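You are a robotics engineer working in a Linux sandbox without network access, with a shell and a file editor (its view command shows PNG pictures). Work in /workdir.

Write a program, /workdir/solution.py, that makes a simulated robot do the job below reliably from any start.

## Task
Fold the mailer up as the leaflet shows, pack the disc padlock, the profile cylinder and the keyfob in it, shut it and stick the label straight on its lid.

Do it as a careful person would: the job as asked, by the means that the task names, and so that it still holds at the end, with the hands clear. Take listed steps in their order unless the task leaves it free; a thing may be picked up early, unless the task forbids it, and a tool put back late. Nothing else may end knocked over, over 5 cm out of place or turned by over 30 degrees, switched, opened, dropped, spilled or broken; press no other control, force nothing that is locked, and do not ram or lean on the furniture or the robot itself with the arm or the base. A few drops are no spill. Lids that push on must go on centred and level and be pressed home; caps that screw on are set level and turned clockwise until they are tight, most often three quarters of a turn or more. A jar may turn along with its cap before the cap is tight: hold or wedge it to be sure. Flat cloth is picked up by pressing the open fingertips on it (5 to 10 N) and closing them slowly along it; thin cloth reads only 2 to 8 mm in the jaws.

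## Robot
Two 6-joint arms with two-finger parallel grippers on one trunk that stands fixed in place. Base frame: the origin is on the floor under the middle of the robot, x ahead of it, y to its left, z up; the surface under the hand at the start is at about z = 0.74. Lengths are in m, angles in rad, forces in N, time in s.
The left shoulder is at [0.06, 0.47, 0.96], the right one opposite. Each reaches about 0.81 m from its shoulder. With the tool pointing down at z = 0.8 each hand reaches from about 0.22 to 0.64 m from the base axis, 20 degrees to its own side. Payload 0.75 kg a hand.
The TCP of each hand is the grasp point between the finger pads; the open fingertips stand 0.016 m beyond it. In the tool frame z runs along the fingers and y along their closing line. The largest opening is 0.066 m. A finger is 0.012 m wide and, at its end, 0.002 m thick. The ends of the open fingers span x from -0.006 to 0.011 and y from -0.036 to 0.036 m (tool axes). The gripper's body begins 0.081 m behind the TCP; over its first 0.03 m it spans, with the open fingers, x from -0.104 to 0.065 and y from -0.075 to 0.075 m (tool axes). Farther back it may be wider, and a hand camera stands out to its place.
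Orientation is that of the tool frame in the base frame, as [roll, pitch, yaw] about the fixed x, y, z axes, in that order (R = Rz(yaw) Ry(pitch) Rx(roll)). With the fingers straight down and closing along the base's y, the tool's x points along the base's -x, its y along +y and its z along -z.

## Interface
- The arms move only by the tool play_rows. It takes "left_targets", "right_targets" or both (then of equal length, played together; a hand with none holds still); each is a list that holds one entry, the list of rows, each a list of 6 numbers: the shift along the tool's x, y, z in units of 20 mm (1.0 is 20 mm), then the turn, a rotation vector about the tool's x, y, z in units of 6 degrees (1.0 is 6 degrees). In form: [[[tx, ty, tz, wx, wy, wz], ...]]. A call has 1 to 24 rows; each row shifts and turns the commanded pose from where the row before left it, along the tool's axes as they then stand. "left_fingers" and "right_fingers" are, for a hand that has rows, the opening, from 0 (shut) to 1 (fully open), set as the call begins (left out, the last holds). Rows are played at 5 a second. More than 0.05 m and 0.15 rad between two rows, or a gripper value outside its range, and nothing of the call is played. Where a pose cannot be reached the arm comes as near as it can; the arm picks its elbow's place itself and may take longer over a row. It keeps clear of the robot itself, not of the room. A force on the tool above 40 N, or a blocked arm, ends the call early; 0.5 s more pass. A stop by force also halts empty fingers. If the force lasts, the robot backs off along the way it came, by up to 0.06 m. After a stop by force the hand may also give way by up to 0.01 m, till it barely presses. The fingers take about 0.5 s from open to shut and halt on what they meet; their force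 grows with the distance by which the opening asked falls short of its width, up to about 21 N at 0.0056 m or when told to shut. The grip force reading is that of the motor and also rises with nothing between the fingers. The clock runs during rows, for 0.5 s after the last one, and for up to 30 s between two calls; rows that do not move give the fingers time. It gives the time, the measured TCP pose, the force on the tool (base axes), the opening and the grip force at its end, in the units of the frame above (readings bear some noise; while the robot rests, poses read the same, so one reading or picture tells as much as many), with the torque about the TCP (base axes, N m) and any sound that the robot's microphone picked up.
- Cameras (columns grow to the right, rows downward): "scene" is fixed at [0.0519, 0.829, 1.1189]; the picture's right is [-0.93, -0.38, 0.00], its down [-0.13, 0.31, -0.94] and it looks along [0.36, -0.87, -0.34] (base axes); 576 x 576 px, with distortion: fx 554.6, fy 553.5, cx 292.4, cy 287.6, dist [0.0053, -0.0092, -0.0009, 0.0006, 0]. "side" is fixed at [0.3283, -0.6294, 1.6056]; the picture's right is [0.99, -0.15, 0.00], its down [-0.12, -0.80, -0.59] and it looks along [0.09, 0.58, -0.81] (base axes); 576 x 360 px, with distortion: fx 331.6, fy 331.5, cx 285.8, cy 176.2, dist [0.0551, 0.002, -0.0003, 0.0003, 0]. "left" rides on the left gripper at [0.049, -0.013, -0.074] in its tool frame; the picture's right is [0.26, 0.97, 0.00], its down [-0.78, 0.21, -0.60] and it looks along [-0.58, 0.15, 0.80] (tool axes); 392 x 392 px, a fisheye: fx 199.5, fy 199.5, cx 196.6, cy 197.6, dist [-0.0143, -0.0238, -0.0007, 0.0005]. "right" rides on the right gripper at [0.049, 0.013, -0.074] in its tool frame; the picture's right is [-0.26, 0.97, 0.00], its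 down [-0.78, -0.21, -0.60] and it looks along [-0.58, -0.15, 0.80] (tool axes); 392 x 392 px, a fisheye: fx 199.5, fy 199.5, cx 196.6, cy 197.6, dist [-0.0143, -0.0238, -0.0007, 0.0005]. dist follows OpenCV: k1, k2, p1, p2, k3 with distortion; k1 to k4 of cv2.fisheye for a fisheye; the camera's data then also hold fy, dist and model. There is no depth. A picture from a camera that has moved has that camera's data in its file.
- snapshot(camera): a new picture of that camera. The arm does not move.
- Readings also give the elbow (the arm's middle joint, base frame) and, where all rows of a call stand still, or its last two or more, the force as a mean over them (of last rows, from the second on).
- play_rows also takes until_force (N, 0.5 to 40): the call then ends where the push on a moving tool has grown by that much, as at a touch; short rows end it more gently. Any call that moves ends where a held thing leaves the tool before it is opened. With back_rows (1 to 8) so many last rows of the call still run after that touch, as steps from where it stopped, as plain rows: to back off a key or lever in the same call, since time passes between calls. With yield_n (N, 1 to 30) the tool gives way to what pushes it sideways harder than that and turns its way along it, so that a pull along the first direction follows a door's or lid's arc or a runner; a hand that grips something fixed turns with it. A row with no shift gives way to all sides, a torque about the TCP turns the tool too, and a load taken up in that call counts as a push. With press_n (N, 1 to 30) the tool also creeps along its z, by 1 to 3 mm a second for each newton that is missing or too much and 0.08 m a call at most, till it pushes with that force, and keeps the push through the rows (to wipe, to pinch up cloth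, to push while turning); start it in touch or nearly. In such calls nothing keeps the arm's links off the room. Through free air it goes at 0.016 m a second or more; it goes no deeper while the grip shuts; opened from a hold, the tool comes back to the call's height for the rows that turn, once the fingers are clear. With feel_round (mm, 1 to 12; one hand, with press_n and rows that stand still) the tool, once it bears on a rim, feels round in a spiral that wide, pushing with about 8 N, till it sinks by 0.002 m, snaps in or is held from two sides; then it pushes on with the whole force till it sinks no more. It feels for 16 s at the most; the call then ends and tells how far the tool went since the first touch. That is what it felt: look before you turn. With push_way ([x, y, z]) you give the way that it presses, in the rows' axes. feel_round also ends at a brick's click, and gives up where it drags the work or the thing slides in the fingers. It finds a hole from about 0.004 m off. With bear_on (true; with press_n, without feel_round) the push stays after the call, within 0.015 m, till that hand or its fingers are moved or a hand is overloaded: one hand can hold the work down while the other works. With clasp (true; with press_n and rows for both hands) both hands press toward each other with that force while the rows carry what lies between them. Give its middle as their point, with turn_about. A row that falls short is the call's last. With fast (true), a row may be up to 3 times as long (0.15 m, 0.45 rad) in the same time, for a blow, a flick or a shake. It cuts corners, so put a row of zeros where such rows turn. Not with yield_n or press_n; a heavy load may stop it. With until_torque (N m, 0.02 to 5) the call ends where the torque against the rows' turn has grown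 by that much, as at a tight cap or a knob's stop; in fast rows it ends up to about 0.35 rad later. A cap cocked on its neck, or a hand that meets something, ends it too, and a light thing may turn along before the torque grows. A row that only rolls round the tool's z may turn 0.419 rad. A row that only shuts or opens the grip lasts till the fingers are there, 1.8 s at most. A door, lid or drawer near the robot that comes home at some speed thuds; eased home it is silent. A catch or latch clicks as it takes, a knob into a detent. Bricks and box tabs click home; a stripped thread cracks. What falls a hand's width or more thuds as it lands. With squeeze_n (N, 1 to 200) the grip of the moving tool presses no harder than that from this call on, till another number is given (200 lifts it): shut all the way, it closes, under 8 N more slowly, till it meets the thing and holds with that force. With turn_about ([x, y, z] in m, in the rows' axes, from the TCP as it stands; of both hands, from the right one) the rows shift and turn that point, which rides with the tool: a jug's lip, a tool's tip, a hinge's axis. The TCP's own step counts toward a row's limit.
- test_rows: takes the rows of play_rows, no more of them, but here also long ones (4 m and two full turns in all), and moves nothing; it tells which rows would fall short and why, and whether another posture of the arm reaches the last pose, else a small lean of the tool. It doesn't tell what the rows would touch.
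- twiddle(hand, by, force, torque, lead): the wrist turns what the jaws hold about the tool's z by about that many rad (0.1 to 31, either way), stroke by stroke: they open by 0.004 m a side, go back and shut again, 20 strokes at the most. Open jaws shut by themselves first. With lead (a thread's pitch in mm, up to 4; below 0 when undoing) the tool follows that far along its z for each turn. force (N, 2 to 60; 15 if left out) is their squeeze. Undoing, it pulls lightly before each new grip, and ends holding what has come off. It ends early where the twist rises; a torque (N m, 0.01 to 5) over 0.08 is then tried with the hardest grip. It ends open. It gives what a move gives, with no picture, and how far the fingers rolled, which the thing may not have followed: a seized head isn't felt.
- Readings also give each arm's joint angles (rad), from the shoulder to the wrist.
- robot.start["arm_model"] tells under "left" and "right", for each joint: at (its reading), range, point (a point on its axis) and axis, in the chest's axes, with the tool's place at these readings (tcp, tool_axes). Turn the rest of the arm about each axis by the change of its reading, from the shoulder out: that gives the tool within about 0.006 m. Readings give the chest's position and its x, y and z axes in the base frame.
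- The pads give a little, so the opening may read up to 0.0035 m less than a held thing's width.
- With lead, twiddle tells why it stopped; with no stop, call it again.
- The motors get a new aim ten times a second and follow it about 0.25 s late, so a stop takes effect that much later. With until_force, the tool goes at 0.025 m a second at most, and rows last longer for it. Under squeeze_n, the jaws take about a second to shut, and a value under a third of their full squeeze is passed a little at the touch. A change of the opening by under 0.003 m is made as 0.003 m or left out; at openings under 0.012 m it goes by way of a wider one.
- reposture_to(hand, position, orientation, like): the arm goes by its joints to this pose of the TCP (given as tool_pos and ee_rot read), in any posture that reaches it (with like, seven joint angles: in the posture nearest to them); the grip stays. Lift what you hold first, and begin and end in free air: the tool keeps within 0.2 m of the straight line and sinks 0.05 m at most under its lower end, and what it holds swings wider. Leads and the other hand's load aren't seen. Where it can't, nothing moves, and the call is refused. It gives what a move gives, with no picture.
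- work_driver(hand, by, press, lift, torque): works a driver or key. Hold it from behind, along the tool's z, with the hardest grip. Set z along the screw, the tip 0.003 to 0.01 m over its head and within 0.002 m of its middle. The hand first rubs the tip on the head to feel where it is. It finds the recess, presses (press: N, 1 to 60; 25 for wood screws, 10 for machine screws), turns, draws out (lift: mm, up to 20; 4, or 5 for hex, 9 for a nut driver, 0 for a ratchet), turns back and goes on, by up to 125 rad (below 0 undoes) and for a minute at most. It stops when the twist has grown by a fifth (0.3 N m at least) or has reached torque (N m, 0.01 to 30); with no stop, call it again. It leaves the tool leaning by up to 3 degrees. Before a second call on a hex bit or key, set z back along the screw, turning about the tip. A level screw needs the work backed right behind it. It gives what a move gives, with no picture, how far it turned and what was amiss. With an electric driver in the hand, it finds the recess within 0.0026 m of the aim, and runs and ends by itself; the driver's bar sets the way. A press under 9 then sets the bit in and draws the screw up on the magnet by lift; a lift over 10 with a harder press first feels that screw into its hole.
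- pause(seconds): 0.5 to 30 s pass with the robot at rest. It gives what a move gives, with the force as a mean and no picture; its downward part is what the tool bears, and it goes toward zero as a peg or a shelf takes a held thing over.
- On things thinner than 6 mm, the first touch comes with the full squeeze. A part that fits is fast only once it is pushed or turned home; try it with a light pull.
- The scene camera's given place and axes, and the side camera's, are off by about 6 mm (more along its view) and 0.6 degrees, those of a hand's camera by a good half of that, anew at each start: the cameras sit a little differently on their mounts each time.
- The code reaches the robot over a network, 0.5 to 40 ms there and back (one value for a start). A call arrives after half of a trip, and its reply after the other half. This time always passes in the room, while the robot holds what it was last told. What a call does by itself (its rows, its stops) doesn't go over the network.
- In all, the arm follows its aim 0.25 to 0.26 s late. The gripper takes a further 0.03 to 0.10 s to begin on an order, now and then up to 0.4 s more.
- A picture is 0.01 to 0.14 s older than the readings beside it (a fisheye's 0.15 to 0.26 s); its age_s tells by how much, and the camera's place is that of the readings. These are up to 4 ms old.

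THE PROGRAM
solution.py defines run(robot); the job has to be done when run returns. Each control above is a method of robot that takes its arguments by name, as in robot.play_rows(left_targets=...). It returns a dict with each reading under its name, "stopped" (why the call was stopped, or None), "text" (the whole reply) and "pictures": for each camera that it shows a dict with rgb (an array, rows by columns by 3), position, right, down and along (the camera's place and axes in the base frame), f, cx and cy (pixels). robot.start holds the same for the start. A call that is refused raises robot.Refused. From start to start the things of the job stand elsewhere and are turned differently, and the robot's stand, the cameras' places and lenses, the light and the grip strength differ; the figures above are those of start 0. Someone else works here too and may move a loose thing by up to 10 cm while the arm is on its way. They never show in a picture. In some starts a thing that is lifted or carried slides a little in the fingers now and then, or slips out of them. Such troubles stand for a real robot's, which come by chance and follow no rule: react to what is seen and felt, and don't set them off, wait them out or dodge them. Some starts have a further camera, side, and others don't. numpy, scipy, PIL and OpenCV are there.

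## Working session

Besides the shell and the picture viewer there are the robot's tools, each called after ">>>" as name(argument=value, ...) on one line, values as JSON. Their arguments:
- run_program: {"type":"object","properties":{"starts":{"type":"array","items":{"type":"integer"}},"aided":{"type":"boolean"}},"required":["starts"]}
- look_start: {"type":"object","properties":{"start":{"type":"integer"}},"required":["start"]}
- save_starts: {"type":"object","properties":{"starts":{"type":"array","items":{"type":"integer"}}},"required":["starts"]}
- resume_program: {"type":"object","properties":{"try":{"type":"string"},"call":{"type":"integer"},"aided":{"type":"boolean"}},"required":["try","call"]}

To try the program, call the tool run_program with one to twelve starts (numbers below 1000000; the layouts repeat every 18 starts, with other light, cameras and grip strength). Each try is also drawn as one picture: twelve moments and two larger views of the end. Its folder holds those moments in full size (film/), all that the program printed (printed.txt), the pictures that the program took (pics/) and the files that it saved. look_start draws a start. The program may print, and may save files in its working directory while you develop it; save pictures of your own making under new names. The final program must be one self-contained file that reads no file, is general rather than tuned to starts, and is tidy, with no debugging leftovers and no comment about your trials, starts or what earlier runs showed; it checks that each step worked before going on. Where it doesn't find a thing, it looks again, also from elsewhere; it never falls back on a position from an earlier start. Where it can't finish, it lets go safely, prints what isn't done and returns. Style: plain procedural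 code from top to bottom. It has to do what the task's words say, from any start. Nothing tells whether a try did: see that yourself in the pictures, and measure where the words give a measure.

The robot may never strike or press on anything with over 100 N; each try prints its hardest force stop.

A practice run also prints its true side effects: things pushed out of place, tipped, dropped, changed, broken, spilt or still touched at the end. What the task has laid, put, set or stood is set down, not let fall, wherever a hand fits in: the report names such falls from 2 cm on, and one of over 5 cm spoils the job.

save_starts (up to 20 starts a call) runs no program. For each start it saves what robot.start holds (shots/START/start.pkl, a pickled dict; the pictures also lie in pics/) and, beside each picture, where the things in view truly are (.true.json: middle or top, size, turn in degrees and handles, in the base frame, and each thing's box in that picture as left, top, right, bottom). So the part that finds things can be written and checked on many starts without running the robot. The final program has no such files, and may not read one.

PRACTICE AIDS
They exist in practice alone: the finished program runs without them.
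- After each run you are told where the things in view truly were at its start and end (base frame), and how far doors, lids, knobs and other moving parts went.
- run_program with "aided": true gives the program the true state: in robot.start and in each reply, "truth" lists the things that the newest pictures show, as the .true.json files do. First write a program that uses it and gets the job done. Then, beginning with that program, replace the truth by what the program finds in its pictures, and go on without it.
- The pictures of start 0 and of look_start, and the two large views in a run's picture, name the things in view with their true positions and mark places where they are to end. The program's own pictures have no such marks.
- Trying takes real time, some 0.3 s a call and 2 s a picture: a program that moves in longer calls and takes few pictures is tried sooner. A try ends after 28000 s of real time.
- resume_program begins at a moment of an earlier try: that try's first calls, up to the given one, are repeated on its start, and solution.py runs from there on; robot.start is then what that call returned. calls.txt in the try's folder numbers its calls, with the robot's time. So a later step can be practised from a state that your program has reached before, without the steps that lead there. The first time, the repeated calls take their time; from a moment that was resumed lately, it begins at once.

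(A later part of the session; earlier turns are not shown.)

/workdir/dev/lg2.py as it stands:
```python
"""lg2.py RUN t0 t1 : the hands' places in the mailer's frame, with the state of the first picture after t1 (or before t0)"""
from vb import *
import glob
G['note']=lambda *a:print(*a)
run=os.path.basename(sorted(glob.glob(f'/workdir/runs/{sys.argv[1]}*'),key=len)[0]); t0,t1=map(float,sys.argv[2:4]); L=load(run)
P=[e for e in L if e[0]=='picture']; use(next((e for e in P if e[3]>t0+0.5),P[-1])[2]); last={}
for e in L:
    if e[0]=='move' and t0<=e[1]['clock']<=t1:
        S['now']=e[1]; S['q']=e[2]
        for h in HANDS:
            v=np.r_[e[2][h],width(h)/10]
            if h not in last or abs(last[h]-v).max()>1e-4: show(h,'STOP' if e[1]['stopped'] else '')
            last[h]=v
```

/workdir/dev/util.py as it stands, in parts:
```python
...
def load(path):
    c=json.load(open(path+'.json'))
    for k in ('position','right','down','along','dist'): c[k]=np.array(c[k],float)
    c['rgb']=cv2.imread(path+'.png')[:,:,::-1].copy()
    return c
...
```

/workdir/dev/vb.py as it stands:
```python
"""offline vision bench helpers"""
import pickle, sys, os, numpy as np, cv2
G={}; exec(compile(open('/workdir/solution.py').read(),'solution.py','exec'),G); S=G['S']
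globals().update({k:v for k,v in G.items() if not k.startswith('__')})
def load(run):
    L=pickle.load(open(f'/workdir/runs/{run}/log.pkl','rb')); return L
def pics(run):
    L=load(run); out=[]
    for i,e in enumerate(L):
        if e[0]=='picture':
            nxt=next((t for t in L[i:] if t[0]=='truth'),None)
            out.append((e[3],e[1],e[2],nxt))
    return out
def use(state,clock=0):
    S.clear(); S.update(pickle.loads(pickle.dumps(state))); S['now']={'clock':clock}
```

View /workdir/runs/099_start76/film.png

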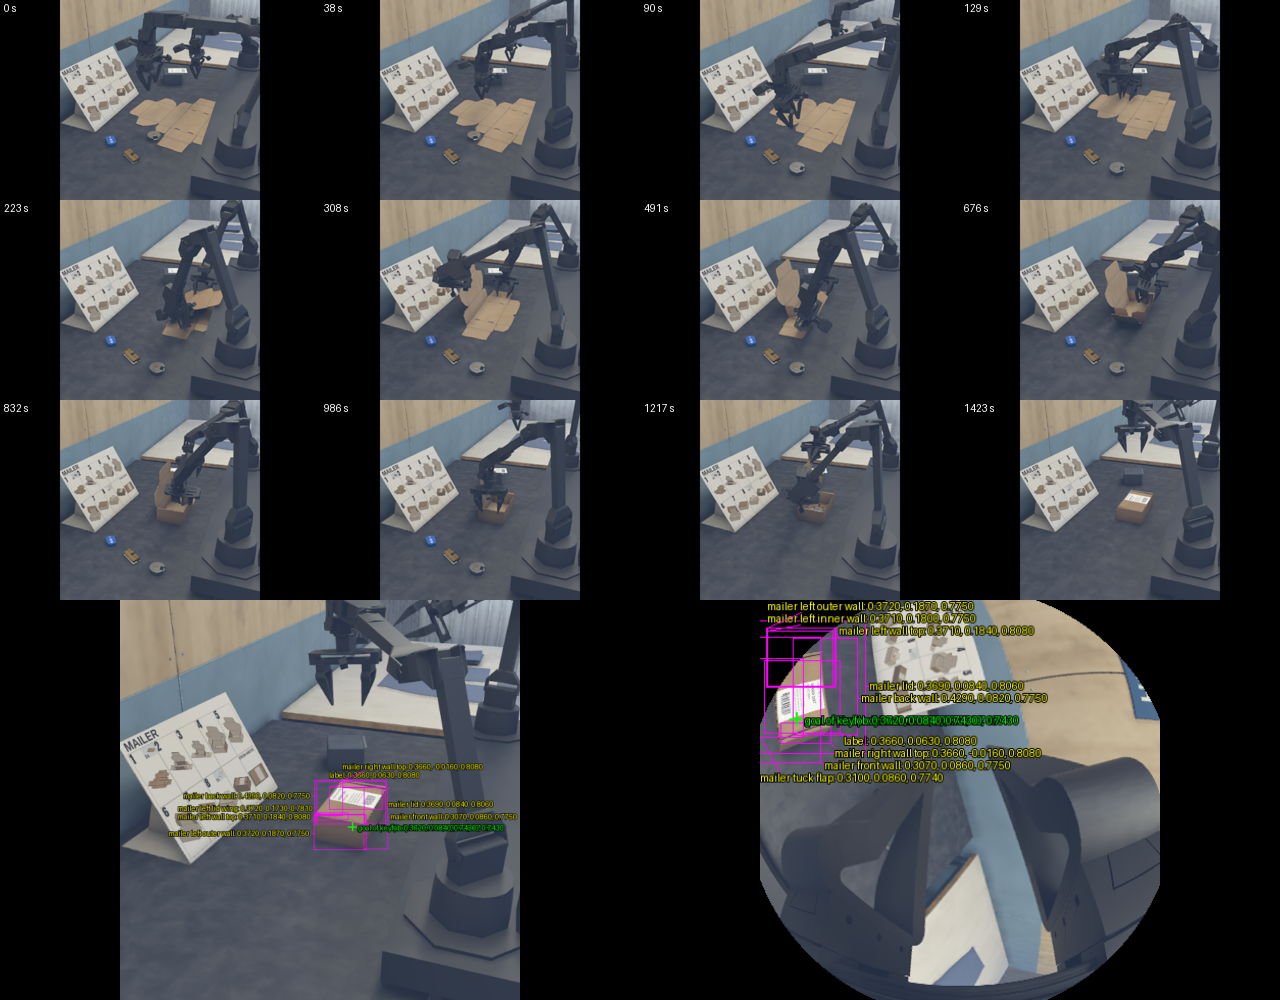

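```bash
cd /workdir/src; cat g_items.py h_shut.py i_label.py
```

```text
# ---------------------------------------------------------------- the things to pack
# name: (width across the grip, height, radius of the window it is matched in, least score of a match)

ITEMS = {'disc padlock': (0.057, 0.018, 0.036, 0.5), 'profile cylinder': (0.033, 0.017, 0.043, 0.6), 'keyfob': (0.036, 0.016, 0.038, 0.6)}
VIEWPOINTS = (((0.34, 0.34), (0.53, 0.26), (0.53, 0.46)), ((0.31, 0.16), (0.36, 0.52), (0.55, 0.36)))
PAD = TIP - [0, 0, 0.005]
GROUNDS = ((90, 93, 105), (160, 130, 105))


def drawing(name, u, v, ground):
    """The thing's colours seen from above, at points given in mm along and across it."""
    steel, brass, dark, blue = (175, 175, 175), (195, 150, 65), (60, 60, 70), (60, 105, 200)
    patches = {
        'disc padlock': [(np.hypot(u, v) < 28.6, steel), ((u > 10) & (u < 29) & (abs(v) < 8), ground), (np.hypot(u + 3, v) < 8, brass)],
        'profile cylinder': [((abs(u) < 35) & (abs(v) < 16), brass), ((abs(u) < 5) & (abs(v - 8) < 8), dark)],
        'keyfob': [(np.hypot(np.maximum(abs(u) - 19, 0), np.maximum(abs(v) - 7, 0)) < 11, blue),
                   (np.hypot(abs(u - 8) - 8, v) < 6, steel)]}
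    image = np.full(u.shape + (3,), ground, np.float32)
    for where_so, colour in patches[name]:
        image[where_so] = colour
    return image


def features(image):
    """Warmth of colour, and strength of edges whichever side is the brighter."""
    logs = cv2.GaussianBlur(np.log(image + 25), (0, 0), 0.8)
    slopes = np.sqrt(sum(np.gradient(logs, axis=axis) ** 2 for axis in (0, 1)).sum(2))
    return logs[..., 0] - logs[..., 2], cv2.GaussianBlur(np.tanh(slopes / 0.15), (0, 0), 0.7)


def match_item(name, picture, centre, half, ground, step, yaws):
    """Where around that centre the thing fits best: score (1 at most), x, y and yaw."""
    _, height, radius, _ = ITEMS[name]
    points, local = square(half + radius, step) + centre, square(radius, step)
    image, seen = from_above(picture, points, TABLE + height - 0.001)
    if not seen.any():
        return (0, *centre, 0)
    image[~seen] = np.median(image[seen], 0)
    if name == 'profile cylinder':
        glare = np.clip((image[..., 1] - 215) / 25, 0, 1)
        image[..., 2] = np.minimum(image[..., 2], 255 - 165 * glare)
    window = np.float32(np.linalg.norm(local, axis=2) < radius)
    window /= window.sum()
    found, best = features(image), (0, *centre, 0)
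    spreads = [np.sqrt(abs(cv2.filter2D(f * f, -1, window) - cv2.filter2D(f, -1, window) ** 2) + 0.05 ** 2) for f in found]
    for yaw in yaws:
        u, v = np.moveaxis(local @ turn(yaw * UP)[:2, :2] / MM, -1, 0)
        scores = 0
        for f, spread, wanted in zip(found, spreads, features(drawing(name, u, v, ground))):
            wanted = wanted - (wanted * window).sum()
            scores = scores + cv2.filter2D(f, -1, wanted * window / np.sqrt((wanted ** 2 * window).sum())) / spread / 2
        scores = scores * seen * (abs(points - centre).max(2) <= half)
        best = max(best, (scores.max(), *points[np.unravel_index(scores.argmax(), scores.shape)], yaw))
    return best


def find_item(name, picture, centre, half):
    yaws = np.radians(np.arange(0, 360, 12))
    (_, x, y, yaw), ground = max((match_item(name, picture, centre, half, ground, 0.002, yaws), ground) for ground in GROUNDS)
    return match_item(name, picture, np.array([x, y]), 0.005, ground, 0.001, yaw + np.radians(np.arange(-10, 11, 2)))


def survey(names, attempt=0):
    """Look over the left of the table for these things, from elsewhere at each attempt; notes x, y and yaw of each, or None."""
    best = {name: ITEMS[name][3:] for name in names}
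    for x, y in VIEWPOINTS[attempt % 2]:
        T = pose([x, y, 1.03], rot('y', -10 * (x > 0.5)) @ rot('z', (0, 35, -35)[attempt // 2 % 3]) @ DOWN)
        travel('left', T)
        picture = still_picture('left', T)
        for name in names:
            best[name] = max(best[name], find_item(name, picture, np.array([0.47, 0.32]), 0.34))
    for name in names:
        S['items'][name] = best[name][1:] or None
    trace('survey', best) #dbg


def grip_height(name, tilt):
    return 0.009 + ITEMS[name][0] / 2 * np.sin(np.radians(abs(tilt)))


def within_reach(T):
    """Whether the left arm gets to this pose, and back from it, without being stretched or near its limits."""
    q = true_joints('left', T, np.array([0.3, 0.5, 1.5, 0, 1, np.arctan2(T[1, 0], -T[0, 0])]))[0]
    reached = [true_joints('left', P, q) for P in (T, drawn_back(T, 0.08))]
    return all(miss < 0.001 and q[1] < 1.15 and q[2] > 0.45 and q[4] > 0.25 and abs(q[5]) < 2.8 for q, miss in reached)


def grasp_for(name):
    """The most upright grip across the thing that the left arm reaches, clear of the leaflet and best leant away from the fisheye."""
    (x, y, yaw), choices = S['items'][name], []
    for heading in range(0, 360, 45 if name == 'disc padlock' else 180):
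        for lean in range(24, -49, -8):
            for tilt in (0, 7, -7) + (14, -14) * (name != 'disc padlock'):
                R = rot('z', np.degrees(yaw) + heading) @ rot('x', tilt) @ rot('y', lean) @ DOWN
                T = placed(R, np.array([x, y, TABLE + grip_height(name, tilt)]), PAD)
                palm = apply(T, np.concatenate(PALM[:4]))
                cost = abs(lean) + 30 * (lean < 8) + 2 * abs(tilt) + 10 * (heading % 180 > 0)
                cost += 400 * max(0, (palm[:, 0] - 0.4 * (palm[:, 2] - TABLE))[palm[:, 1] < 0.24].max(initial=0) - 0.62)
                choices.append((cost + 1000 * (palm[:, 0].min() < 0.19 and palm[:, 2].min() < 0.845), len(choices), T, lean))
    for _, _, T, lean in sorted(choices):
        if within_reach(T):
            return T, lean
    return None, None


def draw_closer(name):
    """Slide a thing that lies too far off for a grip towards the shoulder, under the shut fingertips."""
    shoulder, stops = S['arm']['left']['point'][0][:2], []
    away = S['items'][name][:2] - shoulder
    for distance in min(np.linalg.norm(away) - 0.008, 0.74) - np.array([0, 0.04, 0.08]):
        R = turn(UP * np.arctan2(away[1], away[0])) @ rot('y', np.interp(distance, (0.66, 0.74), (-28, -53))) @ DOWN
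        stops.append(placed(R, np.r_[shoulder + unit(away) * distance, TABLE + ITEMS[name][1]], leading(R, -UP)))
    travel('left', nudge(stops[1], UP * 0.06))
    go({'left': nudge(stops[0], UP * 0.012)}, {'left': 0})
    go({'left': stops[:1] + [(T, -UP * 9) for T in stops]}, step=0.008)
    let_go('left')


def holds(name):
    return abs(width('left') - ITEMS[name][0]) < 0.008


def pick(name):
    """Look at the thing from close by, follow it if it has been moved, and lift it; gives the hand's lean, or None."""
    looked = None
    for _ in range(4):
        T, lean = grasp_for(name)
        if T is None:
            return draw_closer(name)
        if looked is not None and (np.linalg.norm(gap(looked, T).reshape(2, 3), axis=1) < [0.02, 0.5]).all():
            break
        travel('left', drawn_back(T, 0.08))
        picture, noted, looked = still_picture('left', drawn_back(T, 0.065)), S['items'][name], T
        score, *S['items'][name] = find_item(name, picture, np.array(noted[:2]), 0.12)
        trace('pick', name, score, noted, lean) #dbg
        if score < ITEMS[name][3]:
            return None
    else:
        return None
    go({'left': [drawn_back(T, 0.05), drawn_back(T, 0.025)]}, {'left': ITEMS[name][0] + 0.018})
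    if go({'left': T}, step=0.008):
        go({'left': T}, {'left': 0}, rest=4)
    if holds(name) and go({'left': drawn_back(T, 0.035)}, step=0.015) and holds(name):
        return lean
    set_fingers('left', OPENING)
    go({'left': drawn_back(T, 0.08)})


def carry(name, stops):
    """Take the thing along straight lines, the hand turning as its joints allow; False where it has slipped out."""
    start, q, path = aim('left'), S['q']['left'], []
    for T in stops:
        end = posture('left', T)
        for t in np.linspace(0, 1, int(abs(end - q).max() / 0.3) + 2)[1:]:
            path.append(pose(blend(start, T, t)[:3, 3], true_pose('left', q + t * (end - q))[:3, :3]))
        start, q = T, end
    return go({'left': path}) and holds(name)


def set_down(name, T):
    """Lower the thing till it bears, open a little and draw back; False where it was lost before."""
    go({'left': [drawn_back(T, 0.012)]}, step=0.015)
    go({'left': (T, -UP * 4)}, step=0.004, rest=1)
    held = holds(name)
    set_fingers('left', ITEMS[name][0] + 0.005)
    go({'left': [T, drawn_back(T, 0.025)]}, step=0.008)
    return held


def out_of_the_way(x, y):
    return y > max(0.31, 0.46 - 0.7 * max(0, x - 0.42))


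def in_mailer(x, y):
    return (abs(apply(inv(box()), [x, y, TABLE])[:2]) < [0.05, 0.085]).all()


def park(name, lean):
    """Set the held thing down at the table's left, clear of the others."""
    others = np.array([place[:2] for other, place in S['items'].items() if place and other != name]).reshape(-1, 2)
    spots = [(x, y) for x in np.arange(0.32, 0.55, 0.02) for y in np.arange(0.4, 0.55, 0.02) if out_of_the_way(x, y - 0.045)]
    spots.sort(key=lambda p: np.linalg.norm(p - aim('left')[:2, 3]) + 20 * np.maximum(0, 0.11 - np.linalg.norm(others - p, axis=1)).sum())
    for (x, y), heading in itertools.product(spots, (0, -45, -90)):
        T = placed(rot('z', heading) @ rot('y', lean) @ DOWN, np.array([x, y, TABLE + grip_height(name, 0)]), PAD)
        if within_reach(T):
            break
    done = carry(name, [drawn_back(T, 0.035)]) and set_down(name, T)
    go({'left': drawn_back(aim('left'), 0.055)})
    S['items'][name] = (x, y, np.radians(heading))
    return done


def pack(name, lean):
    """Set the held thing into the mailer; beside a wall the hand tilts inward, so that its fingers keep off the wall's top."""
    if lean < 8:
        return park(name, lean)
    y, tilt = {'profile cylinder': (-59, -14), 'keyfob': (53, 14), 'disc padlock': (-3, 0)}[name]
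    R = box()[:3, :3] @ rot('x', tilt) @ rot('y', -lean) @ rot('z', 180) @ DOWN
    T = placed(R, spot('left', 4, y, 3) + UP * grip_height(name, tilt), PAD)
    x, y, _ = apply(inv(box()), aim('left')[:3, 3]) / MM
    stops = [pose(spot('left', x, 330, 55), aim('left')[:3, :3])] * bool(x > 0 and y < 330)
    stops += [placed(rot('z', swing) @ R, spot('left', -10, y, z))
              for swing, y, z in ((50, 330, 40), (30, 240, 40), (15, 170, 92), (0, 100, 92))]
    if not carry(name, stops + [drawn_back(T, 0.088)]):
        return False
    held = set_down(name, T)
    go({'left': drawn_back(T, 0.1)})
    score, *S['items'][name] = find_item(name, still_picture('left', drawn_back(T, 0.11)), T[:2, 3], 0.02)
    trace('packed', name, score) #dbg
    return score > (0.3 if held else 0.5)


def move_item(name, deliver, is_there):
    """Pick the thing up and deliver it; where it is missed or lost, look for it again."""
    stand_by('right')
    for attempt in range(8):
        if attempt:
            survey([name], attempt)
        if S['items'][name]:
            if is_there(*S['items'][name][:2]):
                return True
            lean = pick(name)
            if lean is not None and deliver(name, lean) and is_there(*S['items'][name][:2]):
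                return True
    return False


def clear_room():
    """Move the things to pack out of the space that folding needs."""
    survey(list(ITEMS))
    order = sorted(ITEMS, key=lambda name: -(S['items'][name] or (0, 0))[1])
    return all(move_item(name, park, out_of_the_way) for name in order)


# ---------------------------------------------------------------- shutting

def hold_tuck(hand, lid, tuck):
    """Pinch the corner of the tuck flap, and bring the lid and the flap to these angles by it."""
    s, found = SIDE[hand], (angle('lid'), angle('tuck'))
    flip, first, last = (s, 78, 72) if sum(found) > 70 else (-s, 65, 65)
    path = steer('tuck', 295, s * 60, flip, ('lid', 'tuck'), [(s * first, *found), (s * last, min(lid, found[0]), tuck), (s * last, lid, tuck)])
    if not take_card(hand, path[0], -1, 0.055):
        return False
    go({hand: path + [(path[-1], -UP * 5)]})
    expect('lid', lid + 3, 3)
    expect('tuck', tuck * 0.95, 3)
    return True


def fold_wing(hand):
    name, path = hand + ' wing', []
    for degrees, back in between([(min(-20, angle(name) - 20), 0), (70, 10), (161, 40)], 12):
        R = facing(hand, 90, back, 62)
        push = panel_frames({'lid': 0, name: degrees})[name][:3, 2]
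        path.append(placed(R, on_panel(name, {'lid': 0, name: degrees}, 196, SIDE[hand] * 137, -1.5), leading(R, push)))
    if not hold_tuck(OTHER[hand], 0, 0):
        return
    travel(hand, drawn_back(path[0], 0.06), -1)
    set_fingers(hand, 0)
    go({hand: [drawn_back(path[0], 0.03), path[0]]})
    go({hand: path})
    insist(hand, path[-1], 0.008)
    wait(8)
    go({hand: path[::-1][:9] + [drawn_back(path[-9], 0.07)]})
    release(OTHER[hand], 0.04)
    expect(name, 95, 4)


def corner_grip(lid, tuck, opening, back):
    """The left hand's pose with one fingertip on the lid and one on the tuck flap, their crease between them (mm, degrees)."""
    frames, slope = panel_frames({'lid': lid, 'tuck': tuck}), lid + angle('back') - 90 - back
    behind, before = np.tan(np.radians([slope, 180 - slope - tuck]))
    corner = apply(frames['tuck'], np.array([248.3, 0, 0]) * MM) + unit(-frames['lid'][:3, 2] - frames['tuck'][:3, 2]) * 0.0026
    depth = opening / (behind + before)
    return placed(facing('left', 90, back, 8), corner + box()[:3, :3] @ rot('y', -back) @ [depth * behind - opening / 2, 0, -depth] * MM)


def tuck_in():
    """The right hand bends the tuck flap over; the left takes it over by the corner, steers it in behind the front wall
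    and pushes the lid home with the finger that lies on it."""
    if not hold_tuck('right', np.clip(angle('lid') - 8, 22, 40), 98):
        return
    look('left', 0, 190, 215)
    check('tuck') #dbg
    lid = angle('lid')
    T = corner_grip(lid, 95, 58, lid - 42)
    travel('left', drawn_back(T, 0.06))
    go({'left': [drawn_back(T, 0.02), T]}, {'left': OPENING}, step=0.01)
    go({'left': T}, {'left': 0.061}, rest=1)
    tell('taken') #dbg
    release('right', 0.009)
    go({'right': nudge(drawn_back(aim('right'), 0.03), UP * 0.08)})
    tell('alone') #dbg
    for stage in between([(lid, 99, 56, lid - 40), (lid, 116, 45, lid - 32), (66, 116, 45, 32), (78, 113, 45, 8)], 6):
        go({'left': corner_grip(*stage)}, {'left': stage[2] * MM}, step=0.006)
        if 52 < stage[0] < 68: tell('%d' % stage[0], ('scene',)) #dbg
    path = []
    for degrees, back in between([(80, 2), (85, -8), (92, -10)], 4):
        R = facing('left', 90, back, 8)
        path.append(placed(R, on_panel('lid', {'lid': degrees}, 200, 0, -1.5), finger_towards(R, box()[:3, 0], OPENING)))
    go({'left': path[0]}, {'left': OPENING}, step=0.004)
    go({'left': path + [(path[-1], -UP * 12)]}, step=0.008, rest=1)
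    tell('home') #dbg
    go({'left': [path[-1], nudge(path[-1], UP * 0.08)]})
    expect('lid', 91, 2)
    expect('tuck', 89, 0)


def press_lid(x, y, force, opening):
    T = placed(facing('left', 0, 0, 0), spot('left', x, y, 68))
    go({'left': nudge(T, UP * 0.012)}, {'left': opening})
    go({'left': [T, (T, -UP * force)]}, step=0.004, rest=1)
    go({'left': [T, nudge(T, UP * 0.012)]})


def shut_lid():
    sprung = [{'lid': lid, 'tuck': tuck} for lid, tuck in ((5, 5), (15, 55), (38, 60), (50, 60), (75, 100))]
    for force in (14, 18, 22, 26, 30):
        if angle('lid') < 60:
            tuck_in()
        else:
            travel('left', placed(facing('left', 0, 0, 0), spot('left', -35, 0, 125)))
            press_lid(-35, 0, force, OPENING)
        look('left', -20, 170, 160, 'lid', sprung)
        check('lid') #dbg
        if angle('lid') > 87:
            return True
        look('right', -20, 170, 160)
    return False


# ---------------------------------------------------------------- the label
# Its frame lies in its middle, x along it away from the end that overhangs the feeder.

LABEL = np.array([0.114, 0.076])
LABEL_GRIP = placed(rot('z', 15) @ np.array([[0, 0, 1], [1, 0, 0], [0, 1, 0]]), np.array([0.01 - LABEL[0] / 2, 0, 0]))
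LABEL_PITCH = 32
LABEL_DROOP = (8.5, 4, 1)
FEEDER_TOP = 0.815


def whiteness(image):
    return cv2.GaussianBlur(image.min(2).astype(np.float32), (0, 0), 0.6)


def white_patches(picture, centre, half, z):
    """Level poses at that height in which white patches of the label's size are seen."""
    points, found = square(half, 0.002) + centre, []
    image, seen = from_above(picture, points, z)
    white = whiteness(image) * seen
    for level in (0.75, 0.6, 0.87):
        patches = cv2.morphologyEx(np.uint8(white > level * white.max()), cv2.MORPH_CLOSE, np.ones((3, 3), np.uint8))
        for outline in cv2.findContours(patches, cv2.RETR_EXTERNAL, cv2.CHAIN_APPROX_NONE)[0]:
            middle, sides, degrees = cv2.minAreaRect(np.float32(points[outline[:, 0, 1], outline[:, 0, 0]]))
            if abs(np.sort(sides)[::-1] / LABEL - 1).max() < 0.2:
                found.append(pose([*middle, z], rot('z', (degrees + 90 * (sides[1] > sides[0]) + 90) % 180 - 90)))
    return found


def label_rim(bends):
    """Points round the label and the outline's direction there, with it hanging by these bends at each quarter of its length."""
    slopes = np.radians(np.cumsum(np.r_[0, bends]))
    spine = np.cumsum(np.r_[[[-2, 0, 0]], np.c_[np.cos(slopes), np.zeros(4), -np.sin(slopes)]], 0) * LABEL[0] / 4
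    corners = np.r_[spine + [0, LABEL[1] / 2, 0], spine[::-1] - [0, LABEL[1] / 2, 0]]
    sides = [np.linspace(a, b, int(np.linalg.norm(b - a) / 0.005) + 2) for a, b in zip(corners, np.roll(corners, -1, 0))]
    return np.concatenate([side[1:-1] for side in sides]), np.concatenate([np.diff(side[1:], axis=0) for side in sides]), spine


def fit_label(picture, T, spreads, bends=(0, 0, 0)):
    """Correct the label's pose by its outline, within these spreads of shift and turn; gives the share that fits, too."""
    rim, directions, _ = label_rim(bends)
    image, mask, camera, shift = whiteness(picture['rgb']), clear_view(picture), camera_of(picture), np.zeros(6)
    for reach in (20, 12, 6, 3, 2):
        now = nudge(T, shift)
        points = apply(now, rim)
        uv, normals, slopes = across(picture, camera, points, directions @ now[:3, :3].T)
        offsets, strength = find_edges(image, mask, uv, normals, reach)
        J, good = np.c_[slopes, np.cross(points - now[:3, 3], slopes)], strength > 20
        step = robust_step(J[good], offsets[good], np.diag(spreads) ** 2, shift, max(0.3, reach / 6))[0]
        shift += step
    fits = good & (abs(offsets - J @ step) < 1.2)
    trace('fit', picture, uv, sample(mask, uv) > 0, fits, good & False, mask, shift) #dbg
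    trace('label', shift, fits.mean()) #dbg
    return nudge(T, shift), fits.mean()


def find_label():
    """The label's pose on its feeder, or None."""
    spreads = [0.02, 0.02, 0.004, 0, 0, 0.1]
    for x, y in ((0.42, -0.32), (0.52, -0.25), (0.46, -0.44)):
        T = pose([x, y, 1.0], DOWN)
        travel('right', T)
        picture = still_picture('right', T)
        fitted = [fit_label(picture, patch, spreads) for patch in white_patches(picture, np.array([0.52, -0.35]), 0.25, FEEDER_TOP)]
        found, share = max(fitted, key=lambda fit: fit[1], default=(None, 0))
        if share > 0.55:
            T = found @ pose([-0.045, 0, 0.06], DOWN)
            travel('right', T)
            found, share = fit_label(still_picture('right', T), found, spreads)
            if share > 0.7:
                return found


def take_label():
    """Pinch the label's overhanging end and peel it off the feeder."""
    stand_by('left')
    L = find_label()
    if L is None:
        return False
    T = placed(L[:3, :3] @ rot('y', LABEL_PITCH) @ LABEL_GRIP[:3, :3], apply(L @ LABEL_GRIP, TIP))
    travel('right', nudge(drawn_back(T, 0.04), UP * 0.02), -1)
    go({'right': drawn_back(T, 0.03)}, {'right': 0.03})
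    go({'right': T}, step=0.01)
    go({'right': T}, {'right': 0}, rest=4)
    go({'right': [nudge(T, UP * z - L[:3, 0] * back) for back, z in ((0.005, 0.01), (0.02, 0.04), (0.03, 0.09))]}, step=0.01)
    return True


def line_up_label(goal):
    """Hang the label's free end just over its place; gives the hand's pose in the label's frame, or None where it isn't seen."""
    end, grip = label_rim(LABEL_DROOP)[2][-1], LABEL_GRIP
    hanging = placed(goal[:3, :3] @ rot('y', LABEL_PITCH), apply(goal, [LABEL[0] / 2, 0, 0.014]), end)
    go({'right': [nudge(hanging @ grip, UP * 0.025), hanging @ grip]})
    for x in (45, 60, 30, 45):
        picture = look('left', x, 25, 150)
        seen, share = fit_label(picture, where('right') @ inv(grip), [0.008, 0.008, 0.005, 0.04, 0.06, 0.08], LABEL_DROOP)
        if share > 0.42:
            grip = inv(seen) @ aim('right')
            go({'right': hanging @ grip}, step=0.004)
            if np.linalg.norm(apply(seen, end) - apply(hanging, end)) < 0.004:
                break
    return None if grip is LABEL_GRIP else grip


def stick_label():
    """Set the free end down first, roll the label out, and press it on from there towards the fingers."""
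    for _ in range(3):
        if not take_label():
            return False
        goal = box() @ pose([0.0016, -0.02, 0.069])
        grip = line_up_label(goal)
        if grip is not None:
            break
    else:
        return False
    tell_label('hover') #dbg
    goal, path = box() @ pose([0.0016, -0.02, 0.069]), []
    for bends in np.linspace(LABEL_DROOP, (-20, -12, 0), 12):
        end = label_rim(bends)[2][-1]
        path.append(placed(goal[:3, :3] @ rot('y', LABEL_PITCH), apply(goal, [LABEL[0] / 2, 0, 0]), end) @ grip)
    go({'right': path}, step=0.005, rest=1)
    tell_label('laid') #dbg
    travel('left', placed(facing('left', 0, 0, 0), spot('left', 44, -20, 110)))
    for x in (44, 16):
        press_lid(x, -20, 8, 0.056)
    set_fingers('right', 0.008)
    go({'right': nudge(aim('right'), UP * 0.015 - goal[:3, 0] * 0.022)}, step=0.005)
    go({'right': nudge(aim('right'), [0.02, -0.2, 0.06])})
    for opening in (0.056, 0.018):
        for x in (44, 16, -13, -41):
            press_lid(x, -20, 8, opening)
    picture = look('left', 0, 60, 170)
    seen, share = fit_label(picture, box() @ pose([0.0016, -0.02, 0.069]), [0.008, 0.008, 0.001, 0.01, 0.02, 0.08])
    tell_label('end') #dbg
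    return share > 0.7 and abs(rotvec((inv(box()) @ seen)[:3, :3])[2]) < np.radians(5)
```

```bash
cd /workdir; grep -h " ! " runs/099_start76/notes.txt runs/099_start81/notes.txt runs/097_start69/notes.txt | cut -c1-330; cd dev; python3 lg2.py 099_start76 1262 1274 | cut -c1-110; echo; python3 lg2.py 099_start76 1360 1376 | cut -c1-110; echo; python3 lg2.py 099_start81 1280 1290 | cut -c1-110; echo; python3 lg2.py 099_start82 1066 1082 | cut -c1-110; grep -h "packed\|pick" ../runs/099_start82/notes.txt | cut -c1-100
```

```text
 1269    ! 1269.8 None ["right hand out of reach, approached as far as the arm can: row 2 (row 2: the arm would meet the robot's body; short by 0.024 m and 0.0 rad)"]
 1285    ! 1285.0 stopped in row 1 (left hand): the held thing left the tool; the commanded pose is now the measured one []
 1370    ! 1370.7 None ["right hand out of reach, approached as far as the arm can: row 3 (row 3: the arm would meet the robot's body; short by 0.004 m and 0.0 rad)"]
 1286    ! 1286.0 None ["right hand out of reach, approached as far as the arm can: row 3 (row 3: the arm would meet the robot's body; short by 0.006 m and 0.0 rad)"]
 1286    ! 1286.7 None ["right hand out of reach, approached as far as the arm can: row 1 (row 1: the arm would meet the robot's body; short by 0.031 m and 0.0 rad)"]
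 1266    ! 1266.1 None ["right hand out of reach, approached as far as the arm can: row 3 (row 3: the arm would meet the robot's body; short by 0.024 m and 0.0 rad)"]
 l 1262: -25 46 340.2 err -23.0 -138.2 20.2 F -10 8 -7 w 66.0
 r 1262: -31 -61 150.5 err -0.7 1.9 -5.1 F -3 -6 9 w 2.1
 l 1262: 4 21 274.0 err 28.0 -26.3 -66.2 F 0 0 2 w 66.0
 l 1263: 20 8 203.2 err 14.9 -13.2 -70.9 F 0 0 3 w 66.0
 l 1265: 4 0 149.9 err 1.7 0.3 0.0 F 8 -8 0 w 66.0
 l 1266: 3 0 148.9 err 0.9 0.4 -1.0 F 2 -3 -1 w 61.1
 r 1268: -32 -61 153.3 err -2.0 1.9 -2.4 F -1 0 2 w 9.9
 r 1269: -36 -83 149.5 err 21.0 41.7 8.7 F 2 5 -8 w 9.9
 l 1270: 2 -1 150.5 err -0.4 -0.4 1.1 F 5 -4 1 w 61.4
 r 1270: -46 -112 228.7 err 1.6 -1.6 5.5 F 2 4 -7 w 9.9
 l 1272: 2 -0 153.7 err -0.7 -0.0 5.2 F 11 -9 2 w 56.4
 l 1273: 2 -0 153.3 err -1.3 0.1 6.2 F 9 -7 3 w 50.7

 l 1360: 44 -20 76.5 err 0.2 0.2 -3.5 F 1 -1 0 w 55.9
 r 1360: -49 -22 84.4 err 0.6 0.4 0.9 F 0 -6 2 w 0.3
 l 1362: 45 -20 70.9 err 1.0 -0.3 2.9 F 0 0 16 w 56.4
 l 1364: 46 -21 78.4 err 2.0 -1.1 -1.6 F 0 -1 -6 w 55.9
 l 1364: 15 -25 77.7 err -1.5 -4.6 -2.3 F 9 -12 -3 w 55.9
 l 1367: 14 -23 70.2 err -2.4 -2.6 2.2 F -5 7 18 w 55.4
 l 1368: 17 -20 79.6 err 1.1 -0.1 -0.4 F 0 0 -4 w 55.9
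 r 1369: -49 -21 83.6 err 0.1 1.3 0.0 F 0 1 0 w 8.3
 r 1370: -56 -23 86.7 err 15.6 -1.6 -11.8 F 2 9 -6 w 8.3
 l 1372: 18 -21 82.5 err 0.3 -0.1 0.7 F 1 -1 -4 w 55.9
 r 1372: -29 -222 152.1 err -1.0 0.6 5.4 F 2 6 -4 w 8.3
 l 1373: 47 -20 89.1 err 2.8 0.6 9.1 F -9 10 0 w 55.9
 l 1375: 45 -19 70.9 err 0.4 1.4 2.9 F -6 7 7 w 55.9

 l 1280: 27 9 204.8 err 16.1 -13.7 -71.0 F 3 -2 4 w 65.9
 r 1280: -25 -58 152.2 err -0.1 0.2 -3.7 F -2 -3 8 w 2.2
 l 1281: 5 -0 153.6 err -0.5 -0.3 1.4 F 14 -13 0 w 65.9
 l 1282: 5 -1 153.7 err -0.8 -0.5 1.6 F 13 -13 0 w 61.1
 r 1284: -27 -57 155.9 err -2.0 1.1 -0.1 F -2 -1 4 w 10.2
 r 1286: -49 -117 141.0 err 2.2 5.4 0.0 F 1 2 0 w 9.9
 l 1286: 5 -0 155.3 err -0.0 0.0 0.1 F 10 -9 0 w 61.1
 r 1286: -49 -117 140.7 err 10.0 27.2 -74.1 F 1 2 0 w 9.9
 l 1288: 7 -0 157.9 err 0.8 -0.2 7.1 F 12 -11 2 w 54.7
 r 1288: -49 -117 140.7 err -0.0 -0.1 -0.0 F 1 2 0 w 9.9
 l 1289: 8 -1 157.5 err 0.3 -0.8 8.2 F 11 -11 4 w 51.8
 l 1290: 9 -1 156.9 err 0.2 -0.8 9.0 F 11 -9 2 w 47.4

 l 1066: 147 343 201.6 err 14.7 -1.0 -119.4 F 9 -1 3 w 65.9
 r 1066: -44 -394 238.8 err 0.0 0.0 0.0 F 0 0 0 w 0.0
 l 1068: 146 343 80.9 err -0.5 -0.2 -120.7 F 3 0 3 w 65.9
 l 1069: 146 344 68.2 err 0.9 0.8 -0.3 F 3 0 3 w 65.9
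 l 1070: 137 344 29.2 err 0.2 0.5 0.4 F 2 0 2 w 65.9
 l 1071: 134 344 3.8 err 0.6 0.7 -0.2 F 2 0 3 w 65.9
 l 1073: 134 344 3.6 err 0.6 0.6 -0.4 F 3 0 6 w 55.4
STOP l 1075: 138 344 38.6 err -0.2 0.6 -0.1 F -3 1 0 w 0.0
 l 1077: 138 343 38.6 err 0.2 -0.5 -0.0 F -2 0 0 w 65.9
 r 1077: -44 -394 238.7 err 0.0 0.0 0.0 F 0 0 0 w 0.0
 l 1078: 144 344 81.3 err 0.0 1.0 -2.1 F 4 0 -5 w 65.9
 l 1080: 146 344 328.6 err 4.7 -0.2 139.5 F -17 1 -8 w 65.9
   73 pick disc padlock 0.81 [0.462 0.39  5.201] [0.463 0.39  5.166] 8
   95 pick keyfob 0.89 [0.503 0.296 3.526] [0.503 0.296 3.526] 8
  996 pick profile cylinder 0.7 [0.627 0.397 2.025] [0.6   0.446 1.99 ] 8
 1004 pick profile cylinder 0.7 [0.6   0.446 1.99 ] [0.586 0.468 2.059] 8
 1006 pick profile cylinder 0.71 [0.586 0.468 2.059] [0.586 0.469 2.059] 8
 1028 packed profile cylinder 0.7 [  1. -58.   0.]
 1037 pick keyfob 0.89 [0.44 0.52 0.  ] [0.44  0.52  3.176] 8
 1059 packed keyfob 0.85 [ 5. 54.  0.]
 1069 pick disc padlock 0.83 [0.52 0.44 0.  ] [0.517 0.44  0.07 ] 8
 1100 pick disc padlock 0.82 [0.518 0.441 0.105] [0.519 0.44  0.07 ] 8
 1123 packed disc padlock 0.79 [ 4. -3.  0.]
```

```bash
cd /workdir; cat > dev/dr.py <<'E'
"""dr.py GLOB : the mailer's place at the start of some steps"""
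import glob, pickle, sys, os, numpy as np
for d in sorted(glob.glob('/workdir/runs/%s*'%sys.argv[1])):
    o=[]
    for k in (5,7,10,11,12,14,17,19,20):
        try: x=pickle.load(open(d+'/ck_%d.pkl'%k,'rb'))[1]['x'][18:21]
        except Exception: continue
        o.append('%d:%3.0f %3.0f %2.0f'%(k,x[0]*1000,x[1]*1000,np.degrees(x[2])))
    print(os.path.basename(d)[9:],' | '.join(o))
E
python3 dev/dr.py 09[579]
```

```text
43 5:393  87  1 | 7:395  89  1 | 10:398  92  3 | 11:394  91  4 | 12:388  91  4 | 14:383  93  3 | 17:383  93  3 | 19:385  88  2 | 20:396  92  3
44 5:395  88  1 | 7:397  89  1 | 10:397  89  3 | 11:395  90  4 | 12:392  89  4 | 14:390  94  4 | 17:390  94  4 | 19:389  89  4 | 20:400  95  5
45 5:397  87  1 | 7:399  88  0 | 10:394  88  3 | 11:392  86  4 | 12:390  86  4 | 14:384  90  4 | 17:384  90  4 | 19:386  86  3 | 20:393  86  4
46 5:393  89  1 | 7:397  90  0 | 10:389  92  2 | 11:387  90  3 | 12:383  89  3 | 14:378  90  2 | 17:378  90  2 | 19:379  86  2 | 20:390  88  3
47 5:396  86  0 | 7:397  87  0 | 10:391  87  2 | 11:389  86  3 | 12:385  85  4 | 14:378  86  3 | 17:378  86  3 | 19:380  82  2 | 20:387  82  3
48 5:393  87  1 | 7:396  88  1 | 10:391  88  4 | 11:388  87  5 | 12:385  88  5 | 14:380  90  4 | 17:380  90  4 | 19:382  87  4 | 20:387  91  5
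49 5:393  88  1 | 7:395  89  1 | 10:387  93  3 | 11:383  92  4 | 12:380  93  4 | 14:372  94  3 | 17:372  94  3 | 19:373  91  2 | 20:383  96  3
50 5:396  87  1 | 7:397  89  1 | 10:395  87  3 | 11:393  83  4 | 12:390  82  4 | 14:386  86  3 | 17:386  86  3 | 19:385  84  3 | 20:395  85  4
51 5:391  95 -5 | 7:393  96 -5 | 10:387  94 -4 | 11:385  91 -4 | 12:383  90 -4 | 14:374  93 -5 | 17:374  93 -5
52 5:396  86  1 | 7:398  87  1 | 10:391  85  4 | 11:391  82  4 | 12:390  80  4 | 14:383  83  3 | 17:383  83  3 | 19:384  78  3 | 20:393  80  4
53 5:396  86  0 | 7:398  88 -0 | 10:400  90  1 | 11:399  87  2 | 12:398  88  2 | 14:392  90  1 | 17:392  90  1 | 19:394  85  1 | 20:402  88  2
55 5:395  87 -0 | 7:398  89 -1 | 10:399  89  2 | 11:395  87  3 | 12:392  87  3 | 14:390  90  3 | 17:390  90  3 | 19:392  86  2 | 20:400  89  4
54 5:396  87  0 | 7:399  88  0 | 10:400  89  2 | 11:398  88  3 | 12:392  88  2 | 14:386  92  2 | 17:386  92  2 | 19:386  88  1 | 20:396  91  2
56 5:396  87  1 | 7:397  88  1 | 10:399  89  3 | 11:397  88  4 | 12:395  88  4 | 14:390  91  3 | 17:390  91  3 | 19:390  86  3 | 20:401  89  4
57 5:394  88  1 | 7:396  90  1 | 10:394  90  3 | 11:392  87  4 | 12:390  85  4 | 14:384  89  3 | 17:384  89  3 | 19:386  84  2 | 20:393  87  4
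58 5:395  86  0 | 7:397  88 -0 | 10:394  93  2 | 11:390  90  3 | 12:387  89  4 | 14:381  95  3 | 17:381  95  3 | 19:381  89  3 | 20:391  94  4
59 5:397  87  1 | 7:399  89  1 | 10:396  90  4 | 11:393  87  4 | 12:391  86  4 | 14:386  90  4 | 17:386  90  4 | 19:386  85  3 | 20:393  87  5
60 5:397  89  0 | 7:400  91  0 | 10:398  92  2 | 11:396  89  3 | 12:394  89  2 | 14:390  92  1 | 17:390  92  1 | 19:391  89  1 | 20:400  90  3
61 5:395  88  1 | 7:397  89  0 | 10:399  93  2 | 11:396  93  3 | 12:392  93  3 | 14:392  94  3 | 17:392  94  3 | 19:391  91  3 | 20:400  93  4
63 5:395  87  1 | 7:420  96  7 | 10:420  96 11 | 11:419  94 11
65 5:395  86  1 | 7:398  87  0 | 10:397  87  3 | 11:395  86  3 | 12:393  85  3 | 14:388  88  3 | 17:388  88  3 | 19:391  85  2 | 20:397  85  3
66 5:395  87  1 | 7:398  89  1 | 10:393  91  4 | 11:391  90  5 | 12:387  91  6 | 14:382  96  6 | 17:382  96  6 | 19:383  93  6 | 20:391  97  7
69 5:391  95 -5 | 7:394  97 -5 | 10:387  99 -4 | 11:384  98 -3 | 12:380  97 -3 | 14:373  99 -3 | 17:373  99 -3 | 19:372  95 -3 | 20:377  97 -2
70 5:395  86  1 | 7:397  88  1 | 10:396  88  4 | 11:394  84  5 | 12:391  84  6 | 14:383  88  5 | 17:383  88  5 | 19:387  79  5 | 20:392  81  6
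71 5:396  83 -0 | 7:398  86 -0 | 10:400  88  1 | 11:397  85  2 | 12:392  83  2 | 14:390  86  2 | 17:390  86  2 | 19:390  81  2 | 20:403  86  3
72 5:393  88  1 | 7:396  90  1 | 10:401  90  3 | 11:399  89  4 | 12:398  89  4 | 14:393  94  4 | 17:393  94  4 | 19:394  90  3 | 20:405  92  4
73 5:392  87  0 | 7:394  89 -0 | 10:396  90  2 | 11:395  90  3 | 12:390  89  4 | 14:386  94  3 | 17:386  94  3 | 19:388  92  3 | 20:400  94  4
74 5:390  85 -1 | 7:392  86 -1 | 10:391  87  1 | 11:388  86  2 | 12:385  85  2 | 14:377  89  2 | 17:377  89  2 | 19:379  85  2 | 20:388  88  3
75 5:386  86 -1 | 7:389  87 -1 | 10:392  90  2 | 11:390  86  4 | 12:386  84  4 | 14:378  88  3 | 17:378  88  3 | 19:380  83  2 | 20:393  84  3
76 5:398  87 -1 | 7:401  89 -1 | 10:374  91  0 | 11:371  88  0 | 12:371  88 -0 | 14:364  91 -1 | 17:364  91 -1 | 19:366  85 -2 | 20:373  86 -2
77 5:396  88  1 | 7:399  89  1 | 10:398  89  2 | 11:393  88  4 | 12:388  89  4 | 14:383  91  3 | 17:383  91  3 | 19:382  87  4 | 20:388  90  5
78 5:396  87  0 | 7:399  90  0 | 10:398  91  3 | 11:398  88  3 | 12:396  88  3 | 14:391  92  3 | 17:391  92  3 | 19:393  90  2 | 20:406  90  3
79 5:394  88  0 | 7:398  89 -0 | 10:403  92  3 | 11:398  93  4 | 12:394  93  5 | 14:389  97  5 | 17:389  97  5 | 19:387  93  5 | 20:399  99  7
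80 5:395  88  1 | 7:398  90  0 | 10:399  92  2 | 11:398  90  3 | 12:395  90  2 | 14:392  95  2 | 17:392  95  2 | 19:392  90  1 | 20:402  94  2
81 5:393  85 -0 | 7:395  86 -1 | 10:389  84  2 | 11:386  82  3 | 12:385  81  3 | 14:376  81  2 | 17:376  81  2 | 19:378  78  2 | 20:380  78  2
82 5:396  89  0 | 7:400  91 -0 | 10:402  93  2 | 11:401  91  2 | 12:398  91  2 | 14:390  94  1 | 17:390  94  1 | 19:394  89  0 | 20:406  87  1
```

```bash
cd /workdir; sed -n '/step 7/,/step 12/p' runs/099_start76/notes.txt | cut -c1-150; cd dev; python3 lg2.py 099_start76 590 625 | cut -c1-110 | head -40
```

```text
  401 == step 7 raising the front wall
  509 share left 0.85 fit023 [0.408 0.091 0.03 ]  97/116
  517 share right 0.86 fit024 [0.409 0.087 0.033]  0/0
  517 est front 197/232 back=74 front=87 LBE=95 LFE=-7 LW=4 RBE=91 RFE=-8
  517 == step 8 folding the left front ear
  529 share left 0.84 fit025 [ 0.384  0.089 -0.01 ]  0/0
  531 share right 0.87 fit026 [ 0.385  0.086 -0.006]  0/0
  574 share left 0.87 fit027 [ 0.38   0.088 -0.005]  13/13
  582 share right 0.87 fit028 [ 0.38   0.085 -0.003]  0/0
  582 est left front ear 21/22 back=73 front=87 LBE=95 LFE=92 LW=2 RBE=91 RFE=-8
  582 == step 9 folding the right front ear
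  625 share right 0.88 fit029 [0.375 0.088 0.009]  7/13
  633 share left 0.87 fit030 [0.374 0.091 0.001]  0/0
  633 est right front ear 14/22 back=73 front=88 LBE=90 LFE=92 LW=2 RBE=97 RFE=88
  633 == step 10 lifting the left side
  684 share left 0.84 fit031 [0.37  0.09  0.003]  58/60
  692 share right 0.89 fit032 [0.371 0.088 0.008]  0/0
  692 est left outer wall 102/105 back=73 front=87 LOW=39 LWT=4 LIW=7 LBE=93 LFE=93 LW=4 RBE=92 RFE=90
  692 == step 11 rolling the left side in
  768  l 768: -27 100 22.0 err 0.6 -0.1 0.0 F 2 -1 -6 w 8.3
  770 0 l 770: -26 100 18.9 err 1.0 0.2 0.8 F -2 3 10 w 8.8
  772 0 l 772: -26 100 18.1 err 1.3 0.2 5.0 F -4 2 34 w 8.6
  779 0 l 779: -30 100 5.7 err -2.0 -0.2 -2.3 F -2 2 1 w 15.6
  782  l 782: -32 100 17.4 err -3.6 0.3 -4.6 F 0 0 -10 w 8.3
  788 2 l 788: -30 100 5.3 err -1.5 0.3 -2.7 F -1 2 1 w 15.9
  802 share left 0.87 fit033 [ 0.371  0.09  -0.013]  44/66
  810 share right 0.94 fit034 [ 0.371  0.088 -0.005]  0/0
  810 est left outer wall 103/125 back=90 front=89 LOW=90 LWT=80 LIW=100 LBE=90 LFE=90 LW=3 RBE=87 RFE=90
  820 2 l 820: -3 97 69.9 err -0.1 0.1 -1.1 F 0 -2 23 w 0.0
  823 == step 12 lifting the right side
 l 590: -65 90 103.3 err -0.0 -0.0 -1.4 F 0 0 3 w 39.8
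 r 590: -24 -199 110.4 err 1.0 -2.3 0.4 F 5 6 -2 w 66.0
 l 591: -64 73 80.4 err -0.0 -0.3 -0.2 F -5 3 2 w 39.8
 l 591: -64 51 47.3 err 0.6 0.9 -0.6 F -4 4 3 w 39.8
 l 593: -63 50 46.6 err 1.5 -0.1 -1.4 F -4 3 4 w 2.3
 l 595: -65 51 46.8 err 0.3 1.0 -1.0 F 5 -7 6 w 2.1
 r 598: -23 -198 327.8 err 2.3 2.1 124.2 F -8 -9 -7 w 66.0
 r 600: -92 -127 322.9 err -66.9 64.3 -4.8 F 7 12 5 w 66.0
 r 601: -93 -130 212.8 err -1.3 -3.4 -110.1 F 6 10 0 w 66.0
 r 602: -93 -131 115.4 err 0.1 -1.6 -97.5 F 0 0 3 w 66.0
 r 603: -93 -132 113.9 err -0.1 -0.7 -1.5 F 0 0 1 w 0.0
 r 604: -93 -130 78.4 err 0.2 -0.9 0.9 F 0 0 2 w 0.0
 r 608: -44 -65 52.4 err 5.4 -0.8 1.1 F -3 -9 3 w 0.0
 r 613: -31 -118 113.9 err 0.5 1.0 1.0 F 1 2 -5 w 0.0
 l 616: -66 52 47.9 err -0.5 1.5 0.0 F 1 -3 -4 w 30.2
 l 617: -65 91 104.7 err 0.2 0.5 -0.5 F 6 -4 -5 w 30.2
 r 620: -32 -119 331.0 err 1.1 2.6 127.5 F -6 -10 -6 w 0.0
 r 621: -24 -199 326.4 err 6.3 -72.5 -4.7 F -4 -4 -3 w 0.0
 r 623: -26 -200 206.6 err -1.5 -0.9 -119.9 F 9 10 0 w 0.0
 r 624: -26 -201 107.6 err -0.4 -1.8 -98.9 F 0 0 3 w 0.0
```

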